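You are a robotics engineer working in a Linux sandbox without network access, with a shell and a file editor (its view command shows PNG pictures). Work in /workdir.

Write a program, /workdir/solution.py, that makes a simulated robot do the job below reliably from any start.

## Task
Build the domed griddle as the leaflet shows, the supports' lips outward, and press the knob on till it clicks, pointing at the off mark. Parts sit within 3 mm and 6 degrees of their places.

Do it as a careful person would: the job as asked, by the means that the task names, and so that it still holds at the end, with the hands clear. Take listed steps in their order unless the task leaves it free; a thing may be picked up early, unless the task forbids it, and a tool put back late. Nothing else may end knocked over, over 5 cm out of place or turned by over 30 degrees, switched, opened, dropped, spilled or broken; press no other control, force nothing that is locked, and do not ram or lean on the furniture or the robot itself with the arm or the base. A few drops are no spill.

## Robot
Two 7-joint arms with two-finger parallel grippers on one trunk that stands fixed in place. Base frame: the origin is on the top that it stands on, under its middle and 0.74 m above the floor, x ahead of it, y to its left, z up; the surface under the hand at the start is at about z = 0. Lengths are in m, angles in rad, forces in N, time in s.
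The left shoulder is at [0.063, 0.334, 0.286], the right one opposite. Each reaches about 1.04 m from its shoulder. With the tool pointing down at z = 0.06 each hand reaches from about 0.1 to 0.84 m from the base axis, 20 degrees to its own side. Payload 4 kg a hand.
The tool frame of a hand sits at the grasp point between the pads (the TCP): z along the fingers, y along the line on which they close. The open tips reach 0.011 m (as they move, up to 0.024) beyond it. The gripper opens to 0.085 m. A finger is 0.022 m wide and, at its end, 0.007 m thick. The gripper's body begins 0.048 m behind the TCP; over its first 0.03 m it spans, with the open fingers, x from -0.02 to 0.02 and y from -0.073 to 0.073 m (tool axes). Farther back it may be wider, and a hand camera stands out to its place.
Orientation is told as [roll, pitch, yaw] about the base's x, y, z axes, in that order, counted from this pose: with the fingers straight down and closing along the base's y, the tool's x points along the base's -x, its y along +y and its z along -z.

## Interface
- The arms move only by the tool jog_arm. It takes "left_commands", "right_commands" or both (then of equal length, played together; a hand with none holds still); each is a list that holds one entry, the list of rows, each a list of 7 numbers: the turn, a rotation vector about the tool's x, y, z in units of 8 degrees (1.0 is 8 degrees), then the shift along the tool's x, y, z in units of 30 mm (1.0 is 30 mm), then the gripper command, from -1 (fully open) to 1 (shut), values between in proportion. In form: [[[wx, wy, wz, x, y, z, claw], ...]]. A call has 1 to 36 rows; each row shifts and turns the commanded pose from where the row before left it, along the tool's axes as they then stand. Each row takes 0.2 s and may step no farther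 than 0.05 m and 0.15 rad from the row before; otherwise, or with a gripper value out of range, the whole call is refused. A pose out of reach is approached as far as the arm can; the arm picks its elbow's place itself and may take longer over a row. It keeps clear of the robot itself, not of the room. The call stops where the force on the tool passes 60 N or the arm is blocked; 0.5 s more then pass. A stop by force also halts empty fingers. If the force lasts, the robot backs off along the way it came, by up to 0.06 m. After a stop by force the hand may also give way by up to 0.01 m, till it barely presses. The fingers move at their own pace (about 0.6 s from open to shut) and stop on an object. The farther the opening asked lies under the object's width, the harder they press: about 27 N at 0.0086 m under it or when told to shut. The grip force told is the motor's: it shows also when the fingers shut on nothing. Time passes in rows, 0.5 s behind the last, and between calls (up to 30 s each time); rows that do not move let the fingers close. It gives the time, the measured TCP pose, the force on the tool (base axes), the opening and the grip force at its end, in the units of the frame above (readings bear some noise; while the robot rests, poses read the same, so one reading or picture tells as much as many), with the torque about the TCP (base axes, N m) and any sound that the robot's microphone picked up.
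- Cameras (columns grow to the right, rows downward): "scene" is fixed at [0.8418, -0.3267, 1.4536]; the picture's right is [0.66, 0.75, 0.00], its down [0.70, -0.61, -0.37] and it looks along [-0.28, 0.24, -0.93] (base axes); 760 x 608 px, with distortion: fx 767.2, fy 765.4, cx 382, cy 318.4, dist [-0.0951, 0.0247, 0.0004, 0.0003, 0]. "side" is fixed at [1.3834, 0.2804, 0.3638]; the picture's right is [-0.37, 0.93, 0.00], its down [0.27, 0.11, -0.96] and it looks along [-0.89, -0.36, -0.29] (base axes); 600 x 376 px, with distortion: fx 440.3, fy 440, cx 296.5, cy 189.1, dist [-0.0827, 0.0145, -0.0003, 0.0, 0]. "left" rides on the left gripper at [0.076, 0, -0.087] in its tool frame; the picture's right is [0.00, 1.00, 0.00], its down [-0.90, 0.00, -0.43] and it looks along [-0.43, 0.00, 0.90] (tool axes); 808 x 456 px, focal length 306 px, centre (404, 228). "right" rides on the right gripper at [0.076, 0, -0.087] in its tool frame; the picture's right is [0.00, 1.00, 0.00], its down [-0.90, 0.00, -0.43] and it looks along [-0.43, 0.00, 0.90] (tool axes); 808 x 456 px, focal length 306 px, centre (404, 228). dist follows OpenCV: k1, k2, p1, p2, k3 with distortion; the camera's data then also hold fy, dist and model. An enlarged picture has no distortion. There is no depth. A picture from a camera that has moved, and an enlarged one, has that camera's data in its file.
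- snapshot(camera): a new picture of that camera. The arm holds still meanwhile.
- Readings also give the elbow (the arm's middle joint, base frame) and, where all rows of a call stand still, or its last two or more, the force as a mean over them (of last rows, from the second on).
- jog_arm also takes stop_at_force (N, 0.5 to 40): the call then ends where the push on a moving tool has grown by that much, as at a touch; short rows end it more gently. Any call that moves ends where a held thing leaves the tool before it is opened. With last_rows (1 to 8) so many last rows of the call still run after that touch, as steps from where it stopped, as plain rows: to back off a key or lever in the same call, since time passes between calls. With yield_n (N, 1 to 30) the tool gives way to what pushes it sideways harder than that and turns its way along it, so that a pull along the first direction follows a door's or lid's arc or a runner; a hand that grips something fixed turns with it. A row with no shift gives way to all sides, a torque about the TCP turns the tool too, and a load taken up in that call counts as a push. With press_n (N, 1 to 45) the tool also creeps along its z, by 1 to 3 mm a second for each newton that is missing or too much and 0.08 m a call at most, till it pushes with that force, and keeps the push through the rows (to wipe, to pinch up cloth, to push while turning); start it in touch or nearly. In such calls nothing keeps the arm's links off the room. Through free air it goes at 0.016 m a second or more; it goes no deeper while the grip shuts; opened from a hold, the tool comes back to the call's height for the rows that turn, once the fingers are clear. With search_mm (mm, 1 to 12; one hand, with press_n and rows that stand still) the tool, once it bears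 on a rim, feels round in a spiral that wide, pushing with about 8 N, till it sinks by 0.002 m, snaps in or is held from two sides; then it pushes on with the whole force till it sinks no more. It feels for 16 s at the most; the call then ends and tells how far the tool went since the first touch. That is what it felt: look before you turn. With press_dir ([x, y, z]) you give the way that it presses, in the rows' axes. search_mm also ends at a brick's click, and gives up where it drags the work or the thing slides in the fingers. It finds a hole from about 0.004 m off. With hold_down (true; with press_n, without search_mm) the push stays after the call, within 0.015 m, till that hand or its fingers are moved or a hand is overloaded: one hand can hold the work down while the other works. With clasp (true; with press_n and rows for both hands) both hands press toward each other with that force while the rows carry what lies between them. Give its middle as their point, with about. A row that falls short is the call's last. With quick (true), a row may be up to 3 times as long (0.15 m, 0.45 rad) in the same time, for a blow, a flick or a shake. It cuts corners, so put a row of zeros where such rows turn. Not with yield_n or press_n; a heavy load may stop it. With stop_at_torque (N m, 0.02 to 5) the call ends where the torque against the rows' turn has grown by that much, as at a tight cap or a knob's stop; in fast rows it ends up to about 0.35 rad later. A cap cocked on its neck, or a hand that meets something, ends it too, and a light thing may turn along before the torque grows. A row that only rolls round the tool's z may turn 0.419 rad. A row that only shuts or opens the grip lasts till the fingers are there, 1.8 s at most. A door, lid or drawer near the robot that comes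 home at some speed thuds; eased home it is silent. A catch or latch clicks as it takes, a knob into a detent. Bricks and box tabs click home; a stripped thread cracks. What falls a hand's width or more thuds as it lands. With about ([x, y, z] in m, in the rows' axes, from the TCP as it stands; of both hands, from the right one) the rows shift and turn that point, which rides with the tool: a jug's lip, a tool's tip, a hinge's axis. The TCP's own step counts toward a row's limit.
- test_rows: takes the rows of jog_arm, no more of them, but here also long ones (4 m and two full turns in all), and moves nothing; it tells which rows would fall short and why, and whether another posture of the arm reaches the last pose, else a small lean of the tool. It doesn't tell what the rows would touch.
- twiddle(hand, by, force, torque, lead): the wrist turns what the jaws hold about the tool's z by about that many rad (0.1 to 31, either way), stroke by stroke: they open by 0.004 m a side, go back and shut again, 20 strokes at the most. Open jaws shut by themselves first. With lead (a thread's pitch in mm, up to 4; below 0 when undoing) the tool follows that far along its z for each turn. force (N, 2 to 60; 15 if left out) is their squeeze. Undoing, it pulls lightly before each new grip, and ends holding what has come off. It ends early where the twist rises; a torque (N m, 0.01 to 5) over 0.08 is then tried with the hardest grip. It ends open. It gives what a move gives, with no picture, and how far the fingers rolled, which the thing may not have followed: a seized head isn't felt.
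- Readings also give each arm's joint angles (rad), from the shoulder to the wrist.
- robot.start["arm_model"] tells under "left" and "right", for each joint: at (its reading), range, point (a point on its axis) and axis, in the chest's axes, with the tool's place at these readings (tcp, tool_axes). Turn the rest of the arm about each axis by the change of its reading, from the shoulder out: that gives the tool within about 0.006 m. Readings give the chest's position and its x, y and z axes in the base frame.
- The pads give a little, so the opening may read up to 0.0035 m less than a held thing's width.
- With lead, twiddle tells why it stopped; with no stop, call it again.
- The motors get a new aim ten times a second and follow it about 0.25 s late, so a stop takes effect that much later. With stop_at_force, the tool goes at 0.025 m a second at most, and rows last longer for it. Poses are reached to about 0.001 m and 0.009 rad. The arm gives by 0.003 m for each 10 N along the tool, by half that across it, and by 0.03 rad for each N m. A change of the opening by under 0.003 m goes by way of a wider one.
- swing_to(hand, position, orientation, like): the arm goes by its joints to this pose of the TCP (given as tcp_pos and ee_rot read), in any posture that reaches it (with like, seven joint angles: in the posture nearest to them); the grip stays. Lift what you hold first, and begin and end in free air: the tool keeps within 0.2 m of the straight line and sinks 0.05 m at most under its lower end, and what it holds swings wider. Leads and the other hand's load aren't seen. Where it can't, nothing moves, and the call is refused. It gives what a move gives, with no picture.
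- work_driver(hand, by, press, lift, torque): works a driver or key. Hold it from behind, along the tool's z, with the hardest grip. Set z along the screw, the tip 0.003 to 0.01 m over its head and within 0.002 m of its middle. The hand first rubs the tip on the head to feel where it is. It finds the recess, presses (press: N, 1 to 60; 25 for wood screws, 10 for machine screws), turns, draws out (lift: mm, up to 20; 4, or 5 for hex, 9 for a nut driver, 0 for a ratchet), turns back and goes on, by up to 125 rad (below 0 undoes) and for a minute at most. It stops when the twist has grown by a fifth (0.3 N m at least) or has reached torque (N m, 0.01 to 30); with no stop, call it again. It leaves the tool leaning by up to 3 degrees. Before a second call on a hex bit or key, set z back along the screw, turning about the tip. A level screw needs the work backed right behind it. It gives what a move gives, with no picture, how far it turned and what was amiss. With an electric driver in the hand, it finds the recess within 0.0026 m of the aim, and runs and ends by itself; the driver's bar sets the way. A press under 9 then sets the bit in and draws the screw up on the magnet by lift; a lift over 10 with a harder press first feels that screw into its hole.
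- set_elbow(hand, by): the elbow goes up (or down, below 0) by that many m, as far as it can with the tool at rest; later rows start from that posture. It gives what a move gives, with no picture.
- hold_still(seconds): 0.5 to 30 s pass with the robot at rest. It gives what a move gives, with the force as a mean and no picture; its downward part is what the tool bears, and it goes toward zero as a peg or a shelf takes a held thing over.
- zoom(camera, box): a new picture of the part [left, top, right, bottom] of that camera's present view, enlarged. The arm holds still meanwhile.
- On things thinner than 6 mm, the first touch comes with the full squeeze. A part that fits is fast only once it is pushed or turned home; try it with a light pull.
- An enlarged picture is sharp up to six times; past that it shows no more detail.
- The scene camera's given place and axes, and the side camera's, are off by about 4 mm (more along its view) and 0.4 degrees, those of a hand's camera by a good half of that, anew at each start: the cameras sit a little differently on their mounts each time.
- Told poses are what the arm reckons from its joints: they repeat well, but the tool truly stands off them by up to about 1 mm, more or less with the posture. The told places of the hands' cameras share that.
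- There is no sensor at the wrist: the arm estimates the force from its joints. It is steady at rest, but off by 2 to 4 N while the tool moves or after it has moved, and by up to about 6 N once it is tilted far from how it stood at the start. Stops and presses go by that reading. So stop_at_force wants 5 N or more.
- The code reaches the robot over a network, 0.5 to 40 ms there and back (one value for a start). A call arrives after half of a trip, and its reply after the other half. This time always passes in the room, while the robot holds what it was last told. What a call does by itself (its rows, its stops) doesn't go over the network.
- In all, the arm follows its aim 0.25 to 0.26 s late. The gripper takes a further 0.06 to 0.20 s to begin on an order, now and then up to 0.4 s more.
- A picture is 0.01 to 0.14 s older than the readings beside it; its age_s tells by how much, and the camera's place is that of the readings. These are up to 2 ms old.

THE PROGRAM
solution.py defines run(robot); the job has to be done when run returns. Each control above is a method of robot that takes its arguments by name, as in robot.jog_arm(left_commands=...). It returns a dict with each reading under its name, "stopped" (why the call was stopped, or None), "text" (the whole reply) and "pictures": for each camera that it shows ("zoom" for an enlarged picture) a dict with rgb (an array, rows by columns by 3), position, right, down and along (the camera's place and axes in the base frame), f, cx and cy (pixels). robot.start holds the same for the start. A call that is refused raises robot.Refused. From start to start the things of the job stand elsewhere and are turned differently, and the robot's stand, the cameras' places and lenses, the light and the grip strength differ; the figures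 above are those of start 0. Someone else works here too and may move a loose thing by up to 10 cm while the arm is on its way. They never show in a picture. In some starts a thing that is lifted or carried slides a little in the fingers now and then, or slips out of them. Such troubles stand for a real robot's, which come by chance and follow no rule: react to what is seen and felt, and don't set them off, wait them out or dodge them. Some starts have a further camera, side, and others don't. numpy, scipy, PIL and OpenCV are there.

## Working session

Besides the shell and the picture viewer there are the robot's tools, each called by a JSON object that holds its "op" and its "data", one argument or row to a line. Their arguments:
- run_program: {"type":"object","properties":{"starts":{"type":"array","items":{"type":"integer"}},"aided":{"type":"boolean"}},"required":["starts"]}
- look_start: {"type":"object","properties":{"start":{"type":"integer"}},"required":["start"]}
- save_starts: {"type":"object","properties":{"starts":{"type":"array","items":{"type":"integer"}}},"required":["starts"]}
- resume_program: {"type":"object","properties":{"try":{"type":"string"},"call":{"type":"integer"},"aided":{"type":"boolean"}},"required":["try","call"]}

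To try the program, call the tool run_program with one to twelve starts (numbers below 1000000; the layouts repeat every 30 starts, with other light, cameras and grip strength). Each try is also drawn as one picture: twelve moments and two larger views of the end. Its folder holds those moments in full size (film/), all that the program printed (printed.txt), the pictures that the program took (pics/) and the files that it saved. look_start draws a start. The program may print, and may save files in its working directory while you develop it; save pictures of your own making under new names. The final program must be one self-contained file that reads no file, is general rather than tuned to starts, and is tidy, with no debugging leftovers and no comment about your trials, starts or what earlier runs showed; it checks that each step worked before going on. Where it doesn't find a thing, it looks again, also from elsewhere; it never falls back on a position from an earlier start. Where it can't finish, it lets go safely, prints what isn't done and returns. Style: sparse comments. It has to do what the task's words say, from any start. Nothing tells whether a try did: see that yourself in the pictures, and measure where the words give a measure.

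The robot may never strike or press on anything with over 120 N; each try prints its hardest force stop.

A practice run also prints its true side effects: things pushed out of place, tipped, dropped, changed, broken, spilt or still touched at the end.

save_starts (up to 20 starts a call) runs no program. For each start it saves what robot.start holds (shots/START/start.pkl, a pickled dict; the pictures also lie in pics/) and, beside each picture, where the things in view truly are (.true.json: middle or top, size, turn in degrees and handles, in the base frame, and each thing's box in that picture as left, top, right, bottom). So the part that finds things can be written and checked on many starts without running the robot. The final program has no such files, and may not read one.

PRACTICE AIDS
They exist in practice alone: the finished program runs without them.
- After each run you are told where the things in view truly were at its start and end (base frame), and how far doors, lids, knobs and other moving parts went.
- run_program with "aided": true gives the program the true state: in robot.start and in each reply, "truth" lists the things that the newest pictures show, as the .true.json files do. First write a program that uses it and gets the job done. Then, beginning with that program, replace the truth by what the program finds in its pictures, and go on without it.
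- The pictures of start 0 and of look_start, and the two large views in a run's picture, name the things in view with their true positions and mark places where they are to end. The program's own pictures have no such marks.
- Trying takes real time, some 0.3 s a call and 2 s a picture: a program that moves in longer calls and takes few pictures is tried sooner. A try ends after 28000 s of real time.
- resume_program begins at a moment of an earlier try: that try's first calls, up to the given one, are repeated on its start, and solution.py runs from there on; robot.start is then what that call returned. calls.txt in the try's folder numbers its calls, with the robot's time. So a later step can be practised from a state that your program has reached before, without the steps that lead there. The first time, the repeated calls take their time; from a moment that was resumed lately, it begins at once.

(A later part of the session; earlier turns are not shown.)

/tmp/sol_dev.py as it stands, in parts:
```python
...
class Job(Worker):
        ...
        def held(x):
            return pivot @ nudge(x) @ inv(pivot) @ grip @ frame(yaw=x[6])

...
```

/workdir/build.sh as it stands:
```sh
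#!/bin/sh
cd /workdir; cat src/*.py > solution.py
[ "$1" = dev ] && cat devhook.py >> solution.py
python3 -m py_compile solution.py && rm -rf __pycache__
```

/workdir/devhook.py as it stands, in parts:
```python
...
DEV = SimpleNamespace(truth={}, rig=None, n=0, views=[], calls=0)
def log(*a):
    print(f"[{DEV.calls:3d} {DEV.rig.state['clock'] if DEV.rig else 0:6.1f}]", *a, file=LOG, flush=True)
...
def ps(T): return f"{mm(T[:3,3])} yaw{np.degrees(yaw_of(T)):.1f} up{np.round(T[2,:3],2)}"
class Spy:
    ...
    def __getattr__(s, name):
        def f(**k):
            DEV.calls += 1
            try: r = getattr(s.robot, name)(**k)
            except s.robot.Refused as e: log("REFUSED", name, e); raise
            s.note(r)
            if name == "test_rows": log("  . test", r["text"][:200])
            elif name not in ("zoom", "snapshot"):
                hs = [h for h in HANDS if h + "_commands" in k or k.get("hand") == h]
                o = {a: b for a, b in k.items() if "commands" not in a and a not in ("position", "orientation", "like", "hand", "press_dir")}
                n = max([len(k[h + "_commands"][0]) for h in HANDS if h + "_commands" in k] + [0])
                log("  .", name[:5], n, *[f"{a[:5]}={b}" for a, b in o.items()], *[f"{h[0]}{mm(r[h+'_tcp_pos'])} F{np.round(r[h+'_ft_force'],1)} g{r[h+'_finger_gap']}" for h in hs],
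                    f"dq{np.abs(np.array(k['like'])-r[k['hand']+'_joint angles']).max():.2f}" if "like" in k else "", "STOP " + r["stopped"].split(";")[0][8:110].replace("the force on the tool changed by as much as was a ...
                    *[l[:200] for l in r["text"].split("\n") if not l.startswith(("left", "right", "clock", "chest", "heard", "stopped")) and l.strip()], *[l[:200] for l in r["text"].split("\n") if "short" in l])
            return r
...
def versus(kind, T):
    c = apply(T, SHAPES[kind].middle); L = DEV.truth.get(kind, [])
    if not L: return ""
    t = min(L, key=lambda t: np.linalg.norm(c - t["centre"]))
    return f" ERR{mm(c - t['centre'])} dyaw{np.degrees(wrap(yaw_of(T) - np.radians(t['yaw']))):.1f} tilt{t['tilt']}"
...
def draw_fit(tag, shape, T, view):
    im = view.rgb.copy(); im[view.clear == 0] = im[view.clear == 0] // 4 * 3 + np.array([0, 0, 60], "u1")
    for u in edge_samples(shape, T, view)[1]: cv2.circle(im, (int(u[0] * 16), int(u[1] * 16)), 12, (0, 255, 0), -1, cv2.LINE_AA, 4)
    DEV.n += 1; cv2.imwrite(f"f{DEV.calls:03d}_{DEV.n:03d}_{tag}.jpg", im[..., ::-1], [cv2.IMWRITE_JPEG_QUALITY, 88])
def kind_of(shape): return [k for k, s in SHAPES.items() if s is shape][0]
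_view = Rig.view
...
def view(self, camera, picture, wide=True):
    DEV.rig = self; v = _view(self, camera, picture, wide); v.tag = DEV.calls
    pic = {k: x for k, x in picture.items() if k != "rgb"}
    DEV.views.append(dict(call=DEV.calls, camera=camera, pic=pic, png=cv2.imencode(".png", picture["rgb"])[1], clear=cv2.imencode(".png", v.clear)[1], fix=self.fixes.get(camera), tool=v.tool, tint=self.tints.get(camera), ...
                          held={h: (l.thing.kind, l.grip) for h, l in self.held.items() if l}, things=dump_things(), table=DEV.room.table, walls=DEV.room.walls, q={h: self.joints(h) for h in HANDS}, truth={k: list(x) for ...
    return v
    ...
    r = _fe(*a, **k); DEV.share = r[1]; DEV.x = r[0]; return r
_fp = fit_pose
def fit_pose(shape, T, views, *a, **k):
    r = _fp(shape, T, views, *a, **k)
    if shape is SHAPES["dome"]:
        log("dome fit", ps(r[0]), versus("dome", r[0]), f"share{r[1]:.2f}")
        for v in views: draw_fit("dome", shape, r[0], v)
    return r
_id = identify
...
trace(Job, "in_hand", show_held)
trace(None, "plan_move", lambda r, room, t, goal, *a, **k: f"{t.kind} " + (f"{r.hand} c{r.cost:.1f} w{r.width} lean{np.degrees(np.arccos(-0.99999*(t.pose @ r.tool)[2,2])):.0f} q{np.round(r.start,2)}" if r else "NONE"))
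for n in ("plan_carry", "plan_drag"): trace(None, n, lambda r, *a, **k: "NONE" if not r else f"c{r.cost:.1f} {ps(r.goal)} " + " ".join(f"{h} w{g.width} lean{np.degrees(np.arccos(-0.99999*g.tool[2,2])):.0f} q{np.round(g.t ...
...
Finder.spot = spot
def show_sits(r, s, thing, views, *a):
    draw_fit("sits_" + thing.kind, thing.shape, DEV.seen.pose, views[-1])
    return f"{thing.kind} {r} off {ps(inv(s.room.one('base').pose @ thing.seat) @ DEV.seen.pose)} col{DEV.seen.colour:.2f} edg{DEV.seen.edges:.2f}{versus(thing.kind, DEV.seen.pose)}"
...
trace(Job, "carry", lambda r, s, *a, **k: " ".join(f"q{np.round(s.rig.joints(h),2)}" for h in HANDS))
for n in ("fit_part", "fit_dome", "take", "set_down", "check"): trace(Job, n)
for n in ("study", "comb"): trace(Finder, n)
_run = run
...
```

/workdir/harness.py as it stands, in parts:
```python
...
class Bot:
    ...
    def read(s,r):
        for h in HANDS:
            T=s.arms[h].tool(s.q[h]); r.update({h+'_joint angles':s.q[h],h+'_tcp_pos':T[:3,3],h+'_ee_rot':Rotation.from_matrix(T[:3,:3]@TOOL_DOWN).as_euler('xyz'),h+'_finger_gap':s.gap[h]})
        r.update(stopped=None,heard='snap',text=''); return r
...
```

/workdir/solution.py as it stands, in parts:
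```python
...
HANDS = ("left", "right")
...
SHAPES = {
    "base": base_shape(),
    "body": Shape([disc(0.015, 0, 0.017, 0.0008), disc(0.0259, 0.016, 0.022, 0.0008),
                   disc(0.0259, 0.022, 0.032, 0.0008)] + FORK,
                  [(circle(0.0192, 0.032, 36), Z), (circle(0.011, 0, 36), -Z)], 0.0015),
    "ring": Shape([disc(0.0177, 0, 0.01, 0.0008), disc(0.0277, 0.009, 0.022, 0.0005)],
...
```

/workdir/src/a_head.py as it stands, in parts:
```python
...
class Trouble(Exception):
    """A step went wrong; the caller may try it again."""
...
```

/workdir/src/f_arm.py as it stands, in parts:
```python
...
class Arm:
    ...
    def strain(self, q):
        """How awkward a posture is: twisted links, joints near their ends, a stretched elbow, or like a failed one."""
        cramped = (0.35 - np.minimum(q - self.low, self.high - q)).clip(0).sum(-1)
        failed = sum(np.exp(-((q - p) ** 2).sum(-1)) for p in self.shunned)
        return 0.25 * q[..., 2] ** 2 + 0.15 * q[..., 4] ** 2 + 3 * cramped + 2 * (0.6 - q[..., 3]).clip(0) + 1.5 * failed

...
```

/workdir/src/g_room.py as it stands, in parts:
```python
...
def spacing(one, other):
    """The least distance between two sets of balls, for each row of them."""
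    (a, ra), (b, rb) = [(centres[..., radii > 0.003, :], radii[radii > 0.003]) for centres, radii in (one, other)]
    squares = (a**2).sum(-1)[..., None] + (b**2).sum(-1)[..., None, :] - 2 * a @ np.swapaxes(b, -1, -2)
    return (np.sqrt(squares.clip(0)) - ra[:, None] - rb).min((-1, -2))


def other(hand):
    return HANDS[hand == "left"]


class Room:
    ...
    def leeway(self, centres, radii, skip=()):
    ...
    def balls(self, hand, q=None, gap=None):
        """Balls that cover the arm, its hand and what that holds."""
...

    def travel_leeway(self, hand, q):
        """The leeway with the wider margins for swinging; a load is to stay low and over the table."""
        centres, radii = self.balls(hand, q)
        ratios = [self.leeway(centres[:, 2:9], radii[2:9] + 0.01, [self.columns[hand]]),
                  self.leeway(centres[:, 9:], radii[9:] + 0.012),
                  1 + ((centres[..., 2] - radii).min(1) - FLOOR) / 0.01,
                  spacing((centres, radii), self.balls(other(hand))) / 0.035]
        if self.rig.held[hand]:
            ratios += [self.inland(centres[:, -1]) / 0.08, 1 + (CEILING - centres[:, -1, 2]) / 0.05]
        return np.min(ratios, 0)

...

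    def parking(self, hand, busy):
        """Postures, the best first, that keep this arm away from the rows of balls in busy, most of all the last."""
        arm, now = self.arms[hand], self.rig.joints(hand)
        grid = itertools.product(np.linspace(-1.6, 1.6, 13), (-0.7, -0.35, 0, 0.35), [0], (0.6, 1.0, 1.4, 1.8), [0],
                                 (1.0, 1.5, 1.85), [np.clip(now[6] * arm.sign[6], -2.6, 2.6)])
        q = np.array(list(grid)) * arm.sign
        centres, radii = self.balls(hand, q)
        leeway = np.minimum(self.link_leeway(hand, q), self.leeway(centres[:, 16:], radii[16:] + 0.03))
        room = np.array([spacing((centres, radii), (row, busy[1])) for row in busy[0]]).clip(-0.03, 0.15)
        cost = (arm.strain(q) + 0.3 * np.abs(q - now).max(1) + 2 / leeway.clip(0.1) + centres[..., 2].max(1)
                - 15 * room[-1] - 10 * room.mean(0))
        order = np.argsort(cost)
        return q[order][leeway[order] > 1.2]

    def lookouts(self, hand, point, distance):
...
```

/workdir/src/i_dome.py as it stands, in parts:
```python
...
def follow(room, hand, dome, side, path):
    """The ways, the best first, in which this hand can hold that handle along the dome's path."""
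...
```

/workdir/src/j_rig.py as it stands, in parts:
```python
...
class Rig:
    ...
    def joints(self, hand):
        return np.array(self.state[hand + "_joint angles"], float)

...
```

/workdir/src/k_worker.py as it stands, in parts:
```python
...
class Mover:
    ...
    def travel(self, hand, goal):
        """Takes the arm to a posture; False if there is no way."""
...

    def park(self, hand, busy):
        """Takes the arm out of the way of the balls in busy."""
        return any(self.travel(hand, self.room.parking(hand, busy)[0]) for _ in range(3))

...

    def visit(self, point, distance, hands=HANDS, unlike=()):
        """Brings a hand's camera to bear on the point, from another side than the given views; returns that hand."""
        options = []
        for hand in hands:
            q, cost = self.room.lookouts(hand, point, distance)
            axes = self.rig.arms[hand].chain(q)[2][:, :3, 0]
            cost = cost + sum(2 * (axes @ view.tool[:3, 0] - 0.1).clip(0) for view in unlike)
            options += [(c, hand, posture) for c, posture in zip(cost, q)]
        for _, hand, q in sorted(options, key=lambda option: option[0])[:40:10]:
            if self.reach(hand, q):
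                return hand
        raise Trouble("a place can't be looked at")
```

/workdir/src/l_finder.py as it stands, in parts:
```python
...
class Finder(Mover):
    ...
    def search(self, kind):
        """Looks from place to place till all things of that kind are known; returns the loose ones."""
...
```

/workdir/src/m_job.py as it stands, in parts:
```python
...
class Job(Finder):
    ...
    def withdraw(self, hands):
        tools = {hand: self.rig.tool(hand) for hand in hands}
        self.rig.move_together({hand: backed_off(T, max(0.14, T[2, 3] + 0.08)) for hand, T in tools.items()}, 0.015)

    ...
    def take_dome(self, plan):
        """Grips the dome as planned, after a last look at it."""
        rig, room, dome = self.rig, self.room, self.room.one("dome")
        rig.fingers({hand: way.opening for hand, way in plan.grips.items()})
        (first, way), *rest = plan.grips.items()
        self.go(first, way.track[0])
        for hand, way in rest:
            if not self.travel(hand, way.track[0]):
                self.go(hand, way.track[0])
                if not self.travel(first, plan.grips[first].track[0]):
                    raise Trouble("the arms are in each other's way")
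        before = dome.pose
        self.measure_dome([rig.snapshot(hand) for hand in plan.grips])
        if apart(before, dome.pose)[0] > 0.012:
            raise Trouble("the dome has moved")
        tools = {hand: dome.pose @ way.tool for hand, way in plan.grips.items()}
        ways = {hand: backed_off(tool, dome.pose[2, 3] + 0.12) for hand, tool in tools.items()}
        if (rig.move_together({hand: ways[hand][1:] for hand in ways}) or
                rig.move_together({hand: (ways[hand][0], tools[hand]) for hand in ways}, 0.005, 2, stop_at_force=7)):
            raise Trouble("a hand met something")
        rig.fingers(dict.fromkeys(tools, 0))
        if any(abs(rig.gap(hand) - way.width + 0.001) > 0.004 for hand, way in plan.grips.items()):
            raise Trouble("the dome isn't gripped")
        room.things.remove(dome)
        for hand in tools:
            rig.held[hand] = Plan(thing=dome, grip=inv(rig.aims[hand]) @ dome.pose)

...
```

```bash
cd /workdir && python3 - <<'EOF'
p='src/k_worker.py'; s=open(p).read()
a=s.index('    def park('); b=s.index('    def visit(')
s=s[:a]+'''    def park(self, hand, way, stay):
        """Takes the arm out of the other one's postures: those on its way, and most of all those of its stay."""
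        return any(self.travel(hand, self.room.parking(hand, way, stay)) for _ in range(3))

    def reach(self, hand, goal, *later):
        """Like travel, with the other arm making way, also for the postures that are to follow."""
        room, idle, stay = self.room, other(hand), np.array([goal, *later])
        way = np.linspace(self.rig.joints(hand), goal, 6)
        if room.arms_apart(hand, way[1:]).min() < 0.06 or room.arms_apart(hand, stay).min() < 0.1:
            if not self.park(idle, way, stay) and not self.rig.held[hand]:
                self.park(hand, *[self.rig.joints(idle)[None]] * 2)
                self.park(idle, np.linspace(self.rig.joints(hand), goal, 6), stay)
        return self.travel(hand, goal)

    def go(self, hand, goal, *later):
        if not self.reach(hand, goal, *later):
            raise Trouble(f"the {hand} arm has no free way")

'''+s[b:]
open(p,'w').write(s)

p='src/g_room.py'; s=open(p).read()
s=s.replace('''    def travel_leeway(''','''    def arms_apart(self, hand, q):
        """The distance from this arm in the postures q to the other one as it stands."""
        return spacing(self.balls(hand, q), self.balls(other(hand)))

    def travel_leeway(''')
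s=s.replace('''    def parking(self, hand, busy):
        """Postures, the best first, that keep this arm away from the rows of balls in busy, most of all the last."""''','''    def parking(self, hand, way, stay):
        """A posture that keeps this arm away from the other one's postures, most of all from those in stay."""''')
s=s.replace('''        room = np.array([spacing((centres, radii), (row, busy[1])) for row in busy[0]]).clip(-0.03, 0.15)
        cost = (arm.strain(q) + 0.3 * np.abs(q - now).max(1) + 2 / leeway.clip(0.1) + centres[..., 2].max(1)
                - 15 * room[-1] - 10 * room.mean(0))
        order = np.argsort(cost)
        return q[order][leeway[order] > 1.2]
''','''        passing, staying = (np.clip([spacing((centres, radii), self.balls(other(hand), p)) for p in postures], -0.03, 0.15)
                            for postures in (way, stay))
        cost = (arm.strain(q) + 0.3 * np.abs(q - now).max(1) + 2 / leeway.clip(0.1) + centres[..., 2].max(1)
                - 10 * passing.mean(0) - 15 * staying.min(0))
        return q[np.argmin(cost + 100 * (leeway < 1.2))]
''')
open(p,'w').write(s)

p='src/m_job.py'; s=open(p).read()
s=s.replace("max(0.14, T[2, 3] + 0.08)","max(0.14, T[2, 3] + 0.065)")
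s=s.replace("        self.go(first, way.track[0])\n","        self.go(first, *way.track[:1 if rest else None:2])\n")
open(p,'w').write(s)
EOF
export OMP_NUM_THREADS=1 OPENBLAS_NUM_THREADS=1; time ALL=1 python3 harness.py 0 0
```

```text
 0 ok cpu15 t342 sw52 top0.17 noroute0 bR rL cR sL sR kL down0 sR kL  
 1 ok cpu12 t300 sw40 top0.20 noroute0 bR rR cL sL sL sL kL  
 2 ok cpu17 t312 sw43 top0.23 noroute0 bL rL cR sR sR sR kR  
 3 ok cpu13 t309 sw44 top0.20 noroute0 bL rL cR sR sL sR kR  
 4 ok cpu14 t282 sw37 top0.20 noroute0 bR rR cR sR sR sR kR  
 5 ok cpu11 t302 sw40 top0.19 noroute0 bR rL cL sL sL sL kL  
 6 ok cpu15 t315 sw46 top0.21 noroute0 bL rL cL sL sR sR kR  
 7 ok cpu17 t411 sw57 top0.21 noroute0 bR rL cL sR sL sL down90 sL down0 sR kL  
 8 ok cpu10 t283 sw41 top0.18 noroute0 bR rR cR sR sL sL kL  
 9 ok cpu11 t283 sw41 top0.19 noroute0 bL rL cL sL sL sL kL  
10 ok cpu12 t289 sw43 top0.15 noroute0 bR rL cL sL sL sR kL  
12 ok cpu16 t313 sw50 top0.18 noroute0 bR rL cL sR sL sL kL  
14 ok cpu16 t330 sw47 top0.24 noroute0 bR rR cL sL sL sR kL  
15 ok cpu20 t310 sw43 top0.18 noroute0 bR rR cR sL sL sL kR  
16 ok cpu12 t321 sw45 top0.23 noroute0 bL rL cL sL sL sR kL  
17 ok cpu14 t319 sw47 top0.17 noroute0 bR rR cL sL sL sR kL  
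18 ok cpu13 t287 sw44 top0.22 noroute0 bR rL cL sL sL sR kR  
19 ok cpu12 t297 sw39 top0.23 noroute0 bR rL cL sL sR sR kR  
20 ok cpu12 t295 sw43 top0.24 noroute0 bR rL cL sL sR sR kL  
21 ok cpu18 t340 sw49 top0.18 noroute0 bL rL cL sL sL sL kL  
22 ok cpu18 t331 sw49 top0.23 noroute0 bL rL cL sR sL sL kR  
23 ok cpu14 t317 sw47 top0.24 noroute0 bR rR cL sL sL sL kR  
24 ok cpu20 t341 sw58 top0.20 noroute0 bR rL cL sL sR sL down0 sL kR  
25 ok cpu16 t329 sw42 top0.16 noroute0 bR rR cR sL sL sL kL  
26 ok cpu23 t305 sw46 top0.21 noroute0 bL rR cR sR sR sR kL  
27 ok cpu19 t329 sw45 top0.24 noroute0 bR rL cL sL sL sL kR  
28 ok cpu20 t336 sw53 top0.16 noroute0 bR rL cR sL sR sR down0 sR kR  
29 ok cpu18 t339 sw48 top0.22 noroute0 bL rR cL sR sR sR kR  
41 ok cpu13 t319 sw47 top0.22 noroute0 bR rR cL sR sL sL kL  
43 ok cpu17 t326 sw49 top0.24 noroute0 bL rR cL sL sL sL kL  
ok 30 clean 30 of 30
real	3m58.630s
user	7m30.211s
sys	0m7.609s
```

```bash
cd /workdir && python3 - <<'EOF'
s=open('devhook.py').read()
s=s.replace('''def show_sits(r, s, thing, views, *a):
    draw_fit("sits_" + thing.kind, thing.shape, DEV.seen.pose, views[-1])''','''def show_sits(r, s, thing, *a):
    draw_fit("sits_" + thing.kind, thing.shape, DEV.seen.pose, DEV.last)''')
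s=s.replace("DEV.rig = self; v = _view(self, camera, picture, wide); v.tag = DEV.calls","DEV.rig = self; v = DEV.last = _view(self, camera, picture, wide); v.tag = DEV.calls")
s=s.replace('''_fp = fit_pose
def fit_pose(shape, T, views, *a, **k):
    r = _fp(shape, T, views, *a, **k)
    if shape is SHAPES["dome"]:
        log("dome fit", ps(r[0]), versus("dome", r[0]), f"share{r[1]:.2f}")
        for v in views: draw_fit("dome", shape, r[0], v)
    return r''','''_fp = fit_round
def fit_round(shape, T, views, *a, **k):
    r = _fp(shape, T, views, *a, **k)
    log(kind_of(shape), "fit", ps(r[0]), versus(kind_of(shape), r[0]), f"share{r[1]:.2f}")
    if shape is SHAPES["dome"]:
        for v in views: draw_fit("dome", shape, r[0], v)
    return r''')
s=s.replace('("fit_part", "fit_dome", "take", "set_down", "check")','("fit_part", "fit_dome", "take", "set_down", "check", "inspect", "ease_down")')
s=s.replace('("study", "comb")','("study", "comb", "forget")')
s=s.replace('log("REFUSED", name, e)','log("REFUSED", name, e, {a: np.round(b, 2) for a, b in k.items() if a in ("position", "like")}, k.get("hand"), [DEV.rig.joints(h) for h in HANDS])')
s=s.replace('''+ (f"{r.hand} c{r.cost:.1f} w{r.width} lean''','''+ (f"{r.hand} goal{ps(r.goal)} c{r.cost:.1f} w{r.width} lean''')
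open('devhook.py','w').write(s)
EOF
./build.sh dev && python3 -m pyflakes solution.py 2>/dev/null | head; export OMP_NUM_THREADS=1 OPENBLAS_NUM_THREADS=1; (python3 harness.py 0.35 1 > /tmp/h1.txt 2>&1 &) ; echo ok
```

```text
ok
```

{"op": "run_program", "data": {
  "starts": [0,1,3,5,7,9,18,21,24,28,43,22],
  "aided": true
}}

```text
start 0: the program ran to its end; ended at 401 s after 232 calls; force stops 0; side effects: none; picture: runs/018_start0/film.png
truly, at the start (base frame, m): griddle base middle [0.495, -0.087, 0.034], turned -179.0 degrees; burner body middle [0.414, 0.129, 0.016], turned 19.0 degrees; flame ring middle [0.224, -0.322, 0.011], turned -129.0 degrees; burner cap middle [0.201, 0.029, 0.009], turned -97.0 degrees; dome support middle [0.269, -0.119, 0.007], turned -137.0 degrees; dome support middle [0.158, -0.147, 0.026], turned -177.0 degrees; dome support middle [0.048, -0.101, 0.026], turned 45.0 degrees; griddle dome middle [0.791, -0.035, 0.028], turned 54.0 degrees; control knob middle [0.285, -0.079, 0.011], turned -63.0 degrees; leaflet middle [0.542, -0.357, 0.133], turned 177.0 degrees
truly, at the end (base frame, m): griddle base middle [0.495, -0.087, 0.034], turned -179.0 degrees; burner body middle [0.489, -0.11, 0.04], turned -179.0 degrees; flame ring middle [0.496, -0.11, 0.059], turned -143.0 degrees; burner cap middle [0.495, -0.11, 0.072], turned -111.0 degrees; dome support middle [0.497, -0.207, 0.067], turned -89.0 degrees; dome support middle [0.579, -0.06, 0.067], turned 32.0 degrees; dome support middle [0.411, -0.064, 0.067], turned 151.0 degrees; griddle dome middle [0.495, -0.109, 0.11], turned 0.0 degrees; control knob middle [0.493, 0.018, 0.052], turned -178.0 degrees; leaflet middle [0.542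, -0.357, 0.133], turned 177.0 degrees
The griddle is built.
calls 232 clock 400.5

start 1: the program ran to its end; ended at 362 s after 218 calls; force stops 0; side effects: none; picture: runs/018_start1/film.png
truly, at the start (base frame, m): griddle base middle [0.347, 0.165, 0.034], turned -134.0 degrees; burner body middle [0.042, 0.109, 0.016], turned 19.0 degrees; flame ring middle [0.161, 0.018, 0.011], turned 3.0 degrees; burner cap middle [0.237, -0.217, 0.009], turned -94.0 degrees; dome support middle [0.252, -0.007, 0.026], turned -104.0 degrees; dome support middle [0.301, -0.119, 0.026], turned -10.0 degrees; dome support middle [0.173, -0.159, 0.031], turned -135.0 degrees; griddle dome middle [0.527, 0.424, 0.028], turned -83.0 degrees; control knob middle [0.082, -0.035, 0.011], turned 128.0 degrees; leaflet middle [0.556, -0.023, 0.133], turned -131.0 degrees
truly, at the end (base frame, m): griddle base middle [0.347, 0.165, 0.034], turned -134.0 degrees; burner body middle [0.358, 0.145, 0.04], turned -134.0 degrees; flame ring middle [0.362, 0.15, 0.059], turned 14.0 degrees; burner cap middle [0.362, 0.15, 0.072], turned -92.0 degrees; dome support middle [0.27, 0.122, 0.067], turned -163.0 degrees; dome support middle [0.386, 0.244, 0.067], turned 77.0 degrees; dome support middle [0.433, 0.083, 0.067], turned -44.0 degrees; griddle dome middle [0.363, 0.15, 0.11], turned -133.0 degrees; control knob middle [0.27, 0.238, 0.052], turned -131.0 degrees; leaflet middle [0.556, -0.023, 0.133], turned -131.0 degrees
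Trouble: the ring slipped out of the fingers
The griddle is built.
calls 218 clock 361.9

start 3: the program ran to its end; ended at 567 s after 348 calls; force stops 0; side effects: none; picture: runs/018_start3/film.png
truly, at the start (base frame, m): griddle base middle [0.39, 0.12, 0.034], turned -94.0 degrees; burner body middle [0.22, -0.096, 0.016], turned 167.0 degrees; flame ring middle [0.269, -0.206, 0.011], turned 115.0 degrees; burner cap middle [0.501, -0.363, 0.009], turned -54.0 degrees; dome support middle [0.485, -0.12, 0.031], turned -90.0 degrees; dome support middle [0.528, -0.175, 0.011], turned 1.0 degrees; dome support middle [0.436, -0.277, 0.011], turned -110.0 degrees; griddle dome middle [0.384, 0.473, 0.028], turned 108.0 degrees; control knob middle [0.417, -0.177, 0.011], turned 16.0 degrees; leaflet middle [0.657, 0.029, 0.133], turned -91.0 degrees
truly, at the end (base frame, m): griddle base middle [0.39, 0.12, 0.034], turned -94.0 degrees; burner body middle [0.411, 0.111, 0.04], turned -93.0 degrees; flame ring middle [0.411, 0.118, 0.059], turned 119.0 degrees; burner cap middle [0.411, 0.119, 0.072], turned -42.0 degrees; dome support middle [0.358, 0.038, 0.067], turned -124.0 degrees; dome support middle [0.509, 0.112, 0.067], turned -4.0 degrees; dome support middle [0.37, 0.206, 0.067], turned 116.0 degrees; griddle dome middle [0.413, 0.118, 0.11], turned 86.0 degrees; control knob middle [0.285, 0.128, 0.052], turned -93.0 degrees; leaflet middle [0.657, 0.029, 0.133], turned -91.0 degrees
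Trouble: the ring slipped out of the fingers
Trouble: the support slipped out of the fingers
Trouble: the support doesn't go in
The griddle is built.
calls 348 clock 567.1

start 5: the program ran to its end; ended at 410 s after 234 calls; force stops 0; side effects: none; picture: runs/018_start5/film.png
truly, at the start (base frame, m): griddle base middle [0.431, -0.059, 0.034], turned -176.0 degrees; burner body middle [0.106, 0.105, 0.016], turned 120.0 degrees; flame ring middle [0.109, -0.047, 0.011], turned 101.0 degrees; burner cap middle [0.214, 0.019, 0.009], turned -150.0 degrees; dome support middle [0.257, -0.144, 0.026], turned -46.0 degrees; dome support middle [0.258, -0.27, 0.026], turned -153.0 degrees; dome support middle [0.154, -0.344, 0.026], turned 25.0 degrees; griddle dome middle [0.696, -0.006, 0.028], turned -92.0 degrees; control knob middle [0.186, -0.109, 0.011], turned -65.0 degrees; leaflet middle [0.553, -0.367, 0.133], turned 180.0 degrees
truly, at the end (base frame, m): griddle base middle [0.431, -0.059, 0.034], turned -176.0 degrees; burner body middle [0.425, -0.082, 0.04], turned -175.0 degrees; flame ring middle [0.431, -0.081, 0.059], turned 77.0 degrees; burner cap middle [0.431, -0.081, 0.072], turned -161.0 degrees; dome support middle [0.439, -0.179, 0.067], turned -86.0 degrees; dome support middle [0.345, -0.039, 0.067], turned 154.0 degrees; dome support middle [0.513, -0.028, 0.067], turned 34.0 degrees; griddle dome middle [0.433, -0.082, 0.11], turned -176.0 degrees; control knob middle [0.423, 0.046, 0.052], turned -177.0 degrees; leaflet middle [0.553, -0.367, 0.133], turned 180.0 degrees
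Trouble: the body isn't gripped
Trouble: the body isn't where it was
The griddle is built.
calls 234 clock 410.2

start 7: the program ran to its end; ended at 558 s after 301 calls; force stops 0; side effects: none; picture: runs/018_start7/film.png
truly, at the start (base frame, m): griddle base middle [0.47, -0.078, 0.034], turned -167.0 degrees; burner body middle [0.199, 0.054, 0.016], turned 140.0 degrees; flame ring middle [0.043, -0.097, 0.011], turned -86.0 degrees; burner cap middle [0.101, 0.044, 0.009], turned 51.0 degrees; dome support middle [0.263, -0.256, 0.007], turned 1.0 degrees; dome support middle [0.24, -0.368, 0.026], turned -66.0 degrees; dome support middle [0.118, -0.255, 0.026], turned 132.0 degrees; griddle dome middle [0.81, 0.042, 0.028], turned -50.0 degrees; control knob middle [0.285, -0.108, 0.011], turned -132.0 degrees; leaflet middle [0.56, -0.366, 0.133], turned -179.0 degrees
truly, at the end (base frame, m): griddle base middle [0.47, -0.078, 0.034], turned -167.0 degrees; burner body middle [0.468, -0.101, 0.04], turned -167.0 degrees; flame ring middle [0.475, -0.1, 0.059], turned 51.0 degrees; burner cap middle [0.475, -0.101, 0.072], turned 111.0 degrees; dome support middle [0.498, -0.195, 0.067], turned -77.0 degrees; dome support middle [0.382, -0.072, 0.067], turned 163.0 degrees; dome support middle [0.546, -0.033, 0.067], turned 43.0 degrees; griddle dome middle [0.476, -0.1, 0.11], turned -167.0 degrees; control knob middle [0.446, 0.025, 0.052], turned -167.0 degrees; leaflet middle [0.56, -0.366, 0.133], turned -179.0 degrees
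Trouble: the ring isn't gripped
Trouble: the ring isn't where it was
The griddle is built.
calls 301 clock 557.9

start 9: the program ran to its end; ended at 917 s after 417 calls; force stops 0; side effects: none; picture: runs/018_start9/film.png
truly, at the start (base frame, m): griddle base middle [0.449, 0.038, 0.034], turned 165.0 degrees; burner body middle [0.195, -0.336, 0.016], turned -86.0 degrees; flame ring middle [0.112, 0.004, 0.011], turned 9.0 degrees; burner cap middle [0.25, -0.114, 0.009], turned 67.0 degrees; dome support middle [0.333, -0.193, 0.026], turned 30.0 degrees; dome support middle [0.22, -0.185, 0.031], turned 0.0 degrees; dome support middle [0.12, -0.267, 0.026], turned -150.0 degrees; griddle dome middle [0.777, -0.044, 0.028], turned 106.0 degrees; control knob middle [0.242, -0.016, 0.011], turned -160.0 degrees; leaflet middle [0.501, -0.35, 0.133], turned -178.0 degrees
truly, at the end (base frame, m): griddle base middle [0.449, 0.038, 0.034], turned 165.0 degrees; burner body middle [0.436, 0.018, 0.04], turned 165.0 degrees; flame ring middle [0.443, 0.015, 0.059], turned 42.0 degrees; burner cap middle [0.444, 0.015, 0.072], turned 111.0 degrees; dome support middle [0.537, 0.042, 0.067], turned 15.0 degrees; dome support middle [0.22, -0.185, 0.031], turned 0.0 degrees; dome support middle [0.419, -0.078, 0.067], turned -104.0 degrees; griddle dome middle [0.777, -0.044, 0.028], turned 106.0 degrees; control knob middle [0.242, -0.016, 0.011], turned -160.0 degrees
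Trouble: the ring slipped out of the fingers
Trouble: the support isn't where it was
Trouble: the support isn't where it was
Trouble: the support is nowhere to be seen
Trouble: the support isn't where it was
Trouble: the support isn't where it was
Trouble: the support isn't where it was
Trouble: the support isn't where it was
Trouble: the support isn't where it was
Trouble: the support is nowhere to be seen
Trouble: the support isn't where it was
Trouble: the support isn't where it was
Trouble: the support isn't where it was
Trouble: the support isn't where it was
Trouble: the support isn't where it was
Trouble: the support isn't where it was
Trouble: the support is nowhere to be seen
Trouble: the support isn't where it was
Trouble: the support isn't where it was
Trouble: the support isn't where it was
Not done: support, knob, dome
calls 417 clock 916.5

start 18: the program ran to its end; ended at 390 s after 224 calls; force stops 0; side effects: none; picture: runs/018_start18/film.png
truly, at the start (base frame, m): griddle base middle [0.336, 0.145, 0.034], turned -133.0 degrees; burner body middle [0.153, 0.078, 0.016], turned -132.0 degrees; flame ring middle [0.239, -0.202, 0.011], turned -31.0 degrees; burner cap middle [0.077, -0.153, 0.009], turned -137.0 degrees; dome support middle [0.191, -0.005, 0.026], turned 55.0 degrees; dome support middle [0.125, -0.009, 0.026], turned -163.0 degrees; dome support middle [0.19, -0.281, 0.026], turned 82.0 degrees; griddle dome middle [0.587, 0.371, 0.028], turned 60.0 degrees; control knob middle [0.059, 0.095, 0.011], turned 157.0 degrees; leaflet middle [0.552, -0.024, 0.133], turned -137.0 degrees
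truly, at the end (base frame, m): griddle base middle [0.336, 0.145, 0.034], turned -133.0 degrees; burner body middle [0.348, 0.124, 0.04], turned -132.0 degrees; flame ring middle [0.352, 0.129, 0.059], turned -28.0 degrees; burner cap middle [0.352, 0.129, 0.072], turned -139.0 degrees; dome support middle [0.374, 0.224, 0.067], turned 78.0 degrees; dome support middle [0.091, 0.012, 0.007], turned -113.0 degrees; dome support middle [0.425, 0.064, 0.067], turned -42.0 degrees; griddle dome middle [0.587, 0.371, 0.028], turned 60.0 degrees; control knob middle [0.375, 0.475, 0.011], turned 45.0 degrees; leaflet middle [0.552, -0.024, 0.133], turned -137.0 degrees
Trouble: the body slipped out of the fingers
Trouble: the cap slipped out of the fingers
Trouble: the support slipped out of the fingers
Trouble: no grip suits the support
Trouble: no grip suits the support
Trouble: no grip suits the support
Trouble: no grip suits the support
Trouble: no grip suits the support
Trouble: no grip suits the support
Trouble: no grip suits the support
Trouble: no grip suits the support
Trouble: no grip suits the support
Trouble: no grip suits the support
Trouble: no grip suits the support
Trouble: no grip suits the support
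Trouble: no grip suits the support
Trouble: no grip suits the support
Trouble: no grip suits the support
Trouble: no grip suits the support
Trouble: no grip suits the support
Not done: support, knob, dome
calls 224 clock 372.1

start 21: the program ran to its end; ended at 427 s after 239 calls; force stops 0; side effects: none; picture: runs/018_start21/film.png
truly, at the start (base frame, m): griddle base middle [0.544, 0.011, 0.034], turned -94.0 degrees; burner body middle [0.317, 0.071, 0.016], turned -138.0 degrees; flame ring middle [0.2, 0.047, 0.011], turned 53.0 degrees; burner cap middle [0.056, -0.104, 0.009], turned 135.0 degrees; dome support middle [0.261, -0.289, 0.026], turned 25.0 degrees; dome support middle [0.22, -0.185, 0.031], turned 0.0 degrees; dome support middle [0.187, -0.293, 0.026], turned -48.0 degrees; griddle dome middle [0.863, 0.029, 0.028], turned 64.0 degrees; control knob middle [0.223, -0.068, 0.011], turned 25.0 degrees; leaflet middle [0.599, -0.286, 0.133], turned -176.0 degrees
truly, at the end (base frame, m): griddle base middle [0.544, 0.011, 0.034], turned -94.0 degrees; burner body middle [0.566, 0.002, 0.04], turned -94.0 degrees; flame ring middle [0.566, 0.009, 0.059], turned -24.0 degrees; burner cap middle [0.566, 0.009, 0.072], turned -124.0 degrees; dome support middle [0.524, 0.097, 0.067], turned 116.0 degrees; dome support middle [0.512, -0.071, 0.067], turned -124.0 degrees; dome support middle [0.663, 0.003, 0.067], turned -4.0 degrees; griddle dome middle [0.567, 0.01, 0.11], turned 85.0 degrees; control knob middle [0.438, 0.019, 0.052], turned -94.0 degrees; leaflet middle [0.599, -0.286, 0.133], turned -176.0 degrees
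The griddle is built.
calls 239 clock 427.3

start 24: the program ran to its end; ended at 1255 s after 713 calls; force stops 0; side effects: none; picture: runs/018_start24/film.png
truly, at the start (base frame, m): griddle base middle [0.318, 0.141, 0.034], turned -133.0 degrees; burner body middle [0.073, 0.078, 0.016], turned -90.0 degrees; flame ring middle [0.055, -0.089, 0.011], turned -127.0 degrees; burner cap middle [0.207, -0.293, 0.009], turned 48.0 degrees; dome support middle [0.258, -0.074, 0.031], turned -135.0 degrees; dome support middle [0.315, -0.187, 0.026], turned 100.0 degrees; dome support middle [0.252, -0.187, 0.026], turned -95.0 degrees; griddle dome middle [0.558, 0.347, 0.028], turned -139.0 degrees; control knob middle [0.212, 0.024, 0.011], turned -127.0 degrees; leaflet middle [0.517, -0.028, 0.133], turned -135.0 degrees
truly, at the end (base frame, m): griddle base middle [0.318, 0.141, 0.034], turned -133.0 degrees; burner body middle [0.329, 0.121, 0.04], turned -133.0 degrees; flame ring middle [0.333, 0.126, 0.059], turned -76.0 degrees; burner cap middle [0.333, 0.125, 0.072], turned 48.0 degrees; dome support middle [0.406, 0.06, 0.067], turned -43.0 degrees; dome support middle [0.241, 0.097, 0.067], turned -162.0 degrees; dome support middle [0.355, 0.22, 0.067], turned 77.0 degrees; griddle dome middle [0.334, 0.125, 0.11], turned -132.0 degrees; control knob middle [0.24, 0.213, 0.052], turned -133.0 degrees; leaflet middle [0.517, -0.028, 0.133], turned -135.0 degrees
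Trouble: the ring slipped out of the fingers
Trouble: the support slipped out of the fingers
Trouble: the support slipped out of the fingers
Trouble: the support slipped out of the fingers
Trouble: stopped (left hand): the held thing left the tool; the commanded pose is now the measured one
Trouble: the support slipped out of the fingers
Trouble: stopped (right hand): the held thing left the tool; the commanded pose is now the measured one
Trouble: the support slipped out of the fingers
Trouble: stopped (left hand): the held thing left the tool; the commanded pose is now the measured one
Trouble: the support slipped out of the fingers
The griddle is built.
calls 713 clock 1254.4

start 28: the program ran to its end; ended at 453 s after 239 calls; force stops 0; side effects: none; picture: runs/018_start28/film.png
truly, at the start (base frame, m): griddle base middle [0.287, 0.179, 0.034], turned 170.0 degrees; burner body middle [0.487, 0.117, 0.016], turned -114.0 degrees; flame ring middle [0.236, -0.255, 0.011], turned 56.0 degrees; burner cap middle [0.416, -0.357, 0.009], turned 93.0 degrees; dome support middle [0.485, -0.12, 0.031], turned -90.0 degrees; dome support middle [0.639, -0.124, 0.026], turned -24.0 degrees; dome support middle [0.703, -0.126, 0.026], turned -171.0 degrees; griddle dome middle [0.375, 0.497, 0.028], turned 18.0 degrees; control knob middle [0.354, -0.159, 0.011], turned 162.0 degrees; leaflet middle [0.662, 0.143, 0.133], turned -88.0 degrees
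truly, at the end (base frame, m): griddle base middle [0.287, 0.179, 0.034], turned 170.0 degrees; burner body middle [0.276, 0.159, 0.04], turned 170.0 degrees; dome support middle [0.375, 0.189, 0.067], turned 19.0 degrees; dome support middle [0.266, 0.062, 0.067], turned -100.0 degrees; dome support middle [0.209, 0.22, 0.067], turned 140.0 degrees; griddle dome middle [0.285, 0.156, 0.11], turned -10.0 degrees; control knob middle [0.306, 0.283, 0.052], turned 171.0 degrees; leaflet middle [0.662, 0.143, 0.133], turned -88.0 degrees
Trouble: the body isn't gripped
Trouble: the body isn't where it was
The griddle is built.
calls 239 clock 452.7

start 43: the program ran to its end; ended at 380 s after 237 calls; force stops 0; side effects: none; picture: runs/018_start43/film.png
truly, at the start (base frame, m): griddle base middle [0.573, -0.019, 0.034], turned -162.0 degrees; burner body middle [0.303, 0.015, 0.016], turned 100.0 degrees; flame ring middle [0.117, 0.119, 0.011], turned 54.0 degrees; burner cap middle [-0.003, -0.16, 0.009], turned -158.0 degrees; dome support middle [0.295, -0.115, 0.026], turned -103.0 degrees; dome support middle [0.264, -0.057, 0.026], turned 30.0 degrees; dome support middle [0.211, -0.304, 0.026], turned 174.0 degrees; griddle dome middle [0.883, -0.091, 0.028], turned 93.0 degrees; control knob middle [0.149, -0.064, 0.011], turned 95.0 degrees; leaflet middle [0.518, -0.323, 0.133], turned -175.0 degrees
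truly, at the end (base frame, m): griddle base middle [0.573, -0.019, 0.034], turned -162.0 degrees; burner body middle [0.574, -0.043, 0.04], turned -163.0 degrees; flame ring middle [0.581, -0.041, 0.059], turned 10.0 degrees; burner cap middle [0.581, -0.042, 0.072], turned -81.0 degrees; dome support middle [0.646, 0.031, 0.067], turned 48.0 degrees; dome support middle [0.609, -0.133, 0.067], turned -72.0 degrees; dome support middle [0.485, -0.02, 0.067], turned 167.0 degrees; griddle dome middle [0.58, -0.04, 0.11], turned 17.0 degrees; control knob middle [0.541, 0.082, 0.052], turned -162.0 degrees; leaflet middle [0.518, -0.323, 0.133], turned -175.0 degrees
The griddle is built.
calls 237 clock 379.3

start 22: the program ran to its end; ended at 418 s after 252 calls; force stops 0; side effects: none; picture: runs/018_start22/film.png
truly, at the start (base frame, m): griddle base middle [0.353, 0.18, 0.034], turned -78.0 degrees; burner body middle [0.184, -0.049, 0.016], turned -37.0 degrees; flame ring middle [0.251, -0.177, 0.011], turned -158.0 degrees; burner cap middle [0.348, -0.14, 0.009], turned -59.0 degrees; dome support middle [0.457, -0.042, 0.026], turned 58.0 degrees; dome support middle [0.57, -0.076, 0.026], turned 1.0 degrees; dome support middle [0.524, -0.192, 0.026], turned 30.0 degrees; griddle dome middle [0.3, 0.561, 0.028], turned 34.0 degrees; control knob middle [0.407, -0.026, 0.011], turned 152.0 degrees; leaflet middle [0.659, 0.208, 0.133], turned -94.0 degrees
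truly, at the end (base frame, m): griddle base middle [0.353, 0.18, 0.034], turned -78.0 degrees; flame ring middle [0.374, 0.184, 0.059], turned -88.0 degrees; burner cap middle [0.374, 0.183, 0.072], turned -49.0 degrees; dome support middle [0.345, 0.093, 0.067], turned -109.0 degrees; dome support middle [0.469, 0.204, 0.067], turned 11.0 degrees; dome support middle [0.31, 0.257, 0.067], turned 132.0 degrees; griddle dome middle [0.375, 0.185, 0.11], turned 101.0 degrees; control knob middle [0.25, 0.159, 0.052], turned -78.0 degrees; leaflet middle [0.659, 0.208, 0.133], turned -94.0 degrees
Trouble: the body isn't gripped
Trouble: the body isn't where it was
The griddle is built.
calls 252 clock 418.2
```

```bash
cd /workdir && cat /tmp/h1.txt | cut -c1-330; cat > slips.py <<'EOF'
import sys,glob,re
for f in sorted(glob.glob(f'/workdir/runs/{sys.argv[1]}_*/log.txt')):
    L=open(f).read().split('\n'); o=[]; t0=None
    for i,l in enumerate(L):
        if re.search(r'> take',l): st='take'
        if re.search(r'\. jog_a \d+ stop_=7',l) : pass
        if 'left the tool' in l and ' . ' in l or ('slipped' in l and 'left the tool' not in L[i-1] and '!' not in L[i-1]):
            o.append(l[:150])
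    if o: print(f.split('/')[-2]); print('\n'.join(o))
EOF
python3 slips.py 018
```

```text
 2 FAIL cpu15 t79 sw15 top0.00 noroute0 bL DROP[0.22 0.01 0.07]up[ 0.  0. -1.] bR DROP[0.21 0.03 0.07]up[0.33 0.94 0.  ]  Trouble: no grip suits the bodyx18; Not done: body, ring, cap, support, knob, domex1
 9 FAIL cpu20 t247 sw42 top0.24 noroute0 bL rL cL sL DROP[ 0.25 -0.15  0.01]up[0. 1. 0.] sL DROP[ 0.33 -0.15  0.01]up[ 0. -1.  0.] sL sL kL down0  Trouble: no grip suits the supportx18; Not done: support, knob, domex1
14 FAIL cpu23 t214 sw37 top0.20 noroute0 bR rR DROP[0.33 0.16 0.03]up[ 0.4  -0.92  0.  ] rR cL sL DROP[ 0.19 -0.35  0.01]up[-1.  0.  0.] sL sL  Trouble: no grip suits the supportx18; Not done: support, knob, domex1
15 FAIL cpu48 t1092 sw163 top0.21 noroute0 bR rR cR sL sL DROP[0.4  0.03 0.01]up[0. 1. 0.] sL sR DROP[0.26 0.   0.01]up[0. 1. 0.] sR down90 sR down90 sR down90 sR down90 sR down90 sR down90 sR down90 sR down90 sR down90 sR down90 sR down90 sR down90 sR down90 sR down90 sR down90 sR down90 sR down90 sR down90 sR down90 sR down90 
24 FAIL cpu20 t255 sw49 top0.20 noroute0 bR rL cL sL sR sL down0 sL DROP[0.33 0.44 0.01]up[ 0. -1.  0.] sL DROP[0.32 0.23 0.05]up[ 0. -1.  0.]  Trouble: no grip suits the supportx18; Not done: support, knob, domex1
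26 FAIL cpu23 t243 sw41 top0.24 noroute0 bL DROP[0.25 0.28 0.04]up[0. 0. 1.] bR rR cR sR DROP[0.26 0.03 0.01]up[-1.  0.  0.] sR sR kL down0  Trouble: no grip suits the supportx18; Not done: support, knob, domex1
ok 24 clean 24 of 30
018_start1
[ 46  103.0]   . jog_a 7 r[167.6  13.3 115.8] F[ 0.  -0.7 -0.5] g0.0  STOP in row 7 (right hand): the held thing left the tool 
018_start18
[ 24   64.8]   . jog_a 5 r[157.4  82.7 115.5] F[ 0.  -0.6 -1.7] g0.0  STOP in row 5 (right hand): the held thing left the tool 
[ 84  201.5]   . swing 0 l[  94.3 -146.6  115.4] F[-0.4 -0.3  1.1] g0.0 dq0.99 STOP (left hand): the held thing left the tool 
[120  252.9]   . jog_a 6 l[137.9  -5.2 114.5] F[ 0.4 -0.4  3.7] g0.0  STOP in row 6 (left hand): the held thing left the tool 
018_start24
[ 48  100.4]   . jog_a 7 l[ 59.2 -95.  115.1] F[-0.3 -0.4  0.3] g0.0  STOP in row 7 (left hand): the held thing left the tool 
[140  253.8]   . jog_a 6 l[ 251.7 -183.3  108.8] F[-0.1  0.7  0.2] g0.0  STOP in row 6 (left hand): the held thing left the tool 
[163  301.0]   . swing 0 l[252.9  67.8 152.4] F[-0.6 -0.2 -0.6] g0.0 dq0.05 STOP (left hand): the held thing left the tool HEARD thud
[204  400.9] ! fit_part the support slipped out of the fingers
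[205  400.9]   . swing 0 l[548.1 292.4 185.3] F[-0.7  2.1 -0.4] g0.0 dq0.22 STOP (left hand): the held thing left the tool 
[338  636.6] ! take the support slipped out of the fingers
[339  636.6]   . swing 0 r[169.8   1.  114.9] F[ 0.  -0.6  0.3] g0.0 dq0.28 STOP (right hand): the held thing left the tool 
[444  806.7] ! take the support slipped out of the fingers
[445  806.7]   . swing 0 l[171.9  -1.1 115.4] F[-0.2  0.8 -0.4] g0.0 dq0.25 STOP (left hand): the held thing left the tool 
[595 1062.4]   . jog_a 5 l[172.9   0.3  58.9] F[0.3 0.  0.9] g0.0  STOP in row 5 (left hand): the held thing left the tool HEARD thud
018_start3
[ 51  105.6]   . swing 0 l[411.6 112.2 149.9] F[1.1 0.1 1.3] g0.0 dq0.02 STOP (left hand): the held thing left the tool HEARD thud
[106  196.8]   . jog_a 8 r[ 428.3 -301.2   89.6] F[ 0.7 -1.4  0.2] g0.0  STOP in row 8 (right hand): the held thing left the tool 
018_start9
[ 47  106.1]   . jog_a 7 l[133.    3.7 102. ] F[ 1.3 -0.2  1.4] g0.0  STOP in row 7 (left hand): the held thing left the tool 
```

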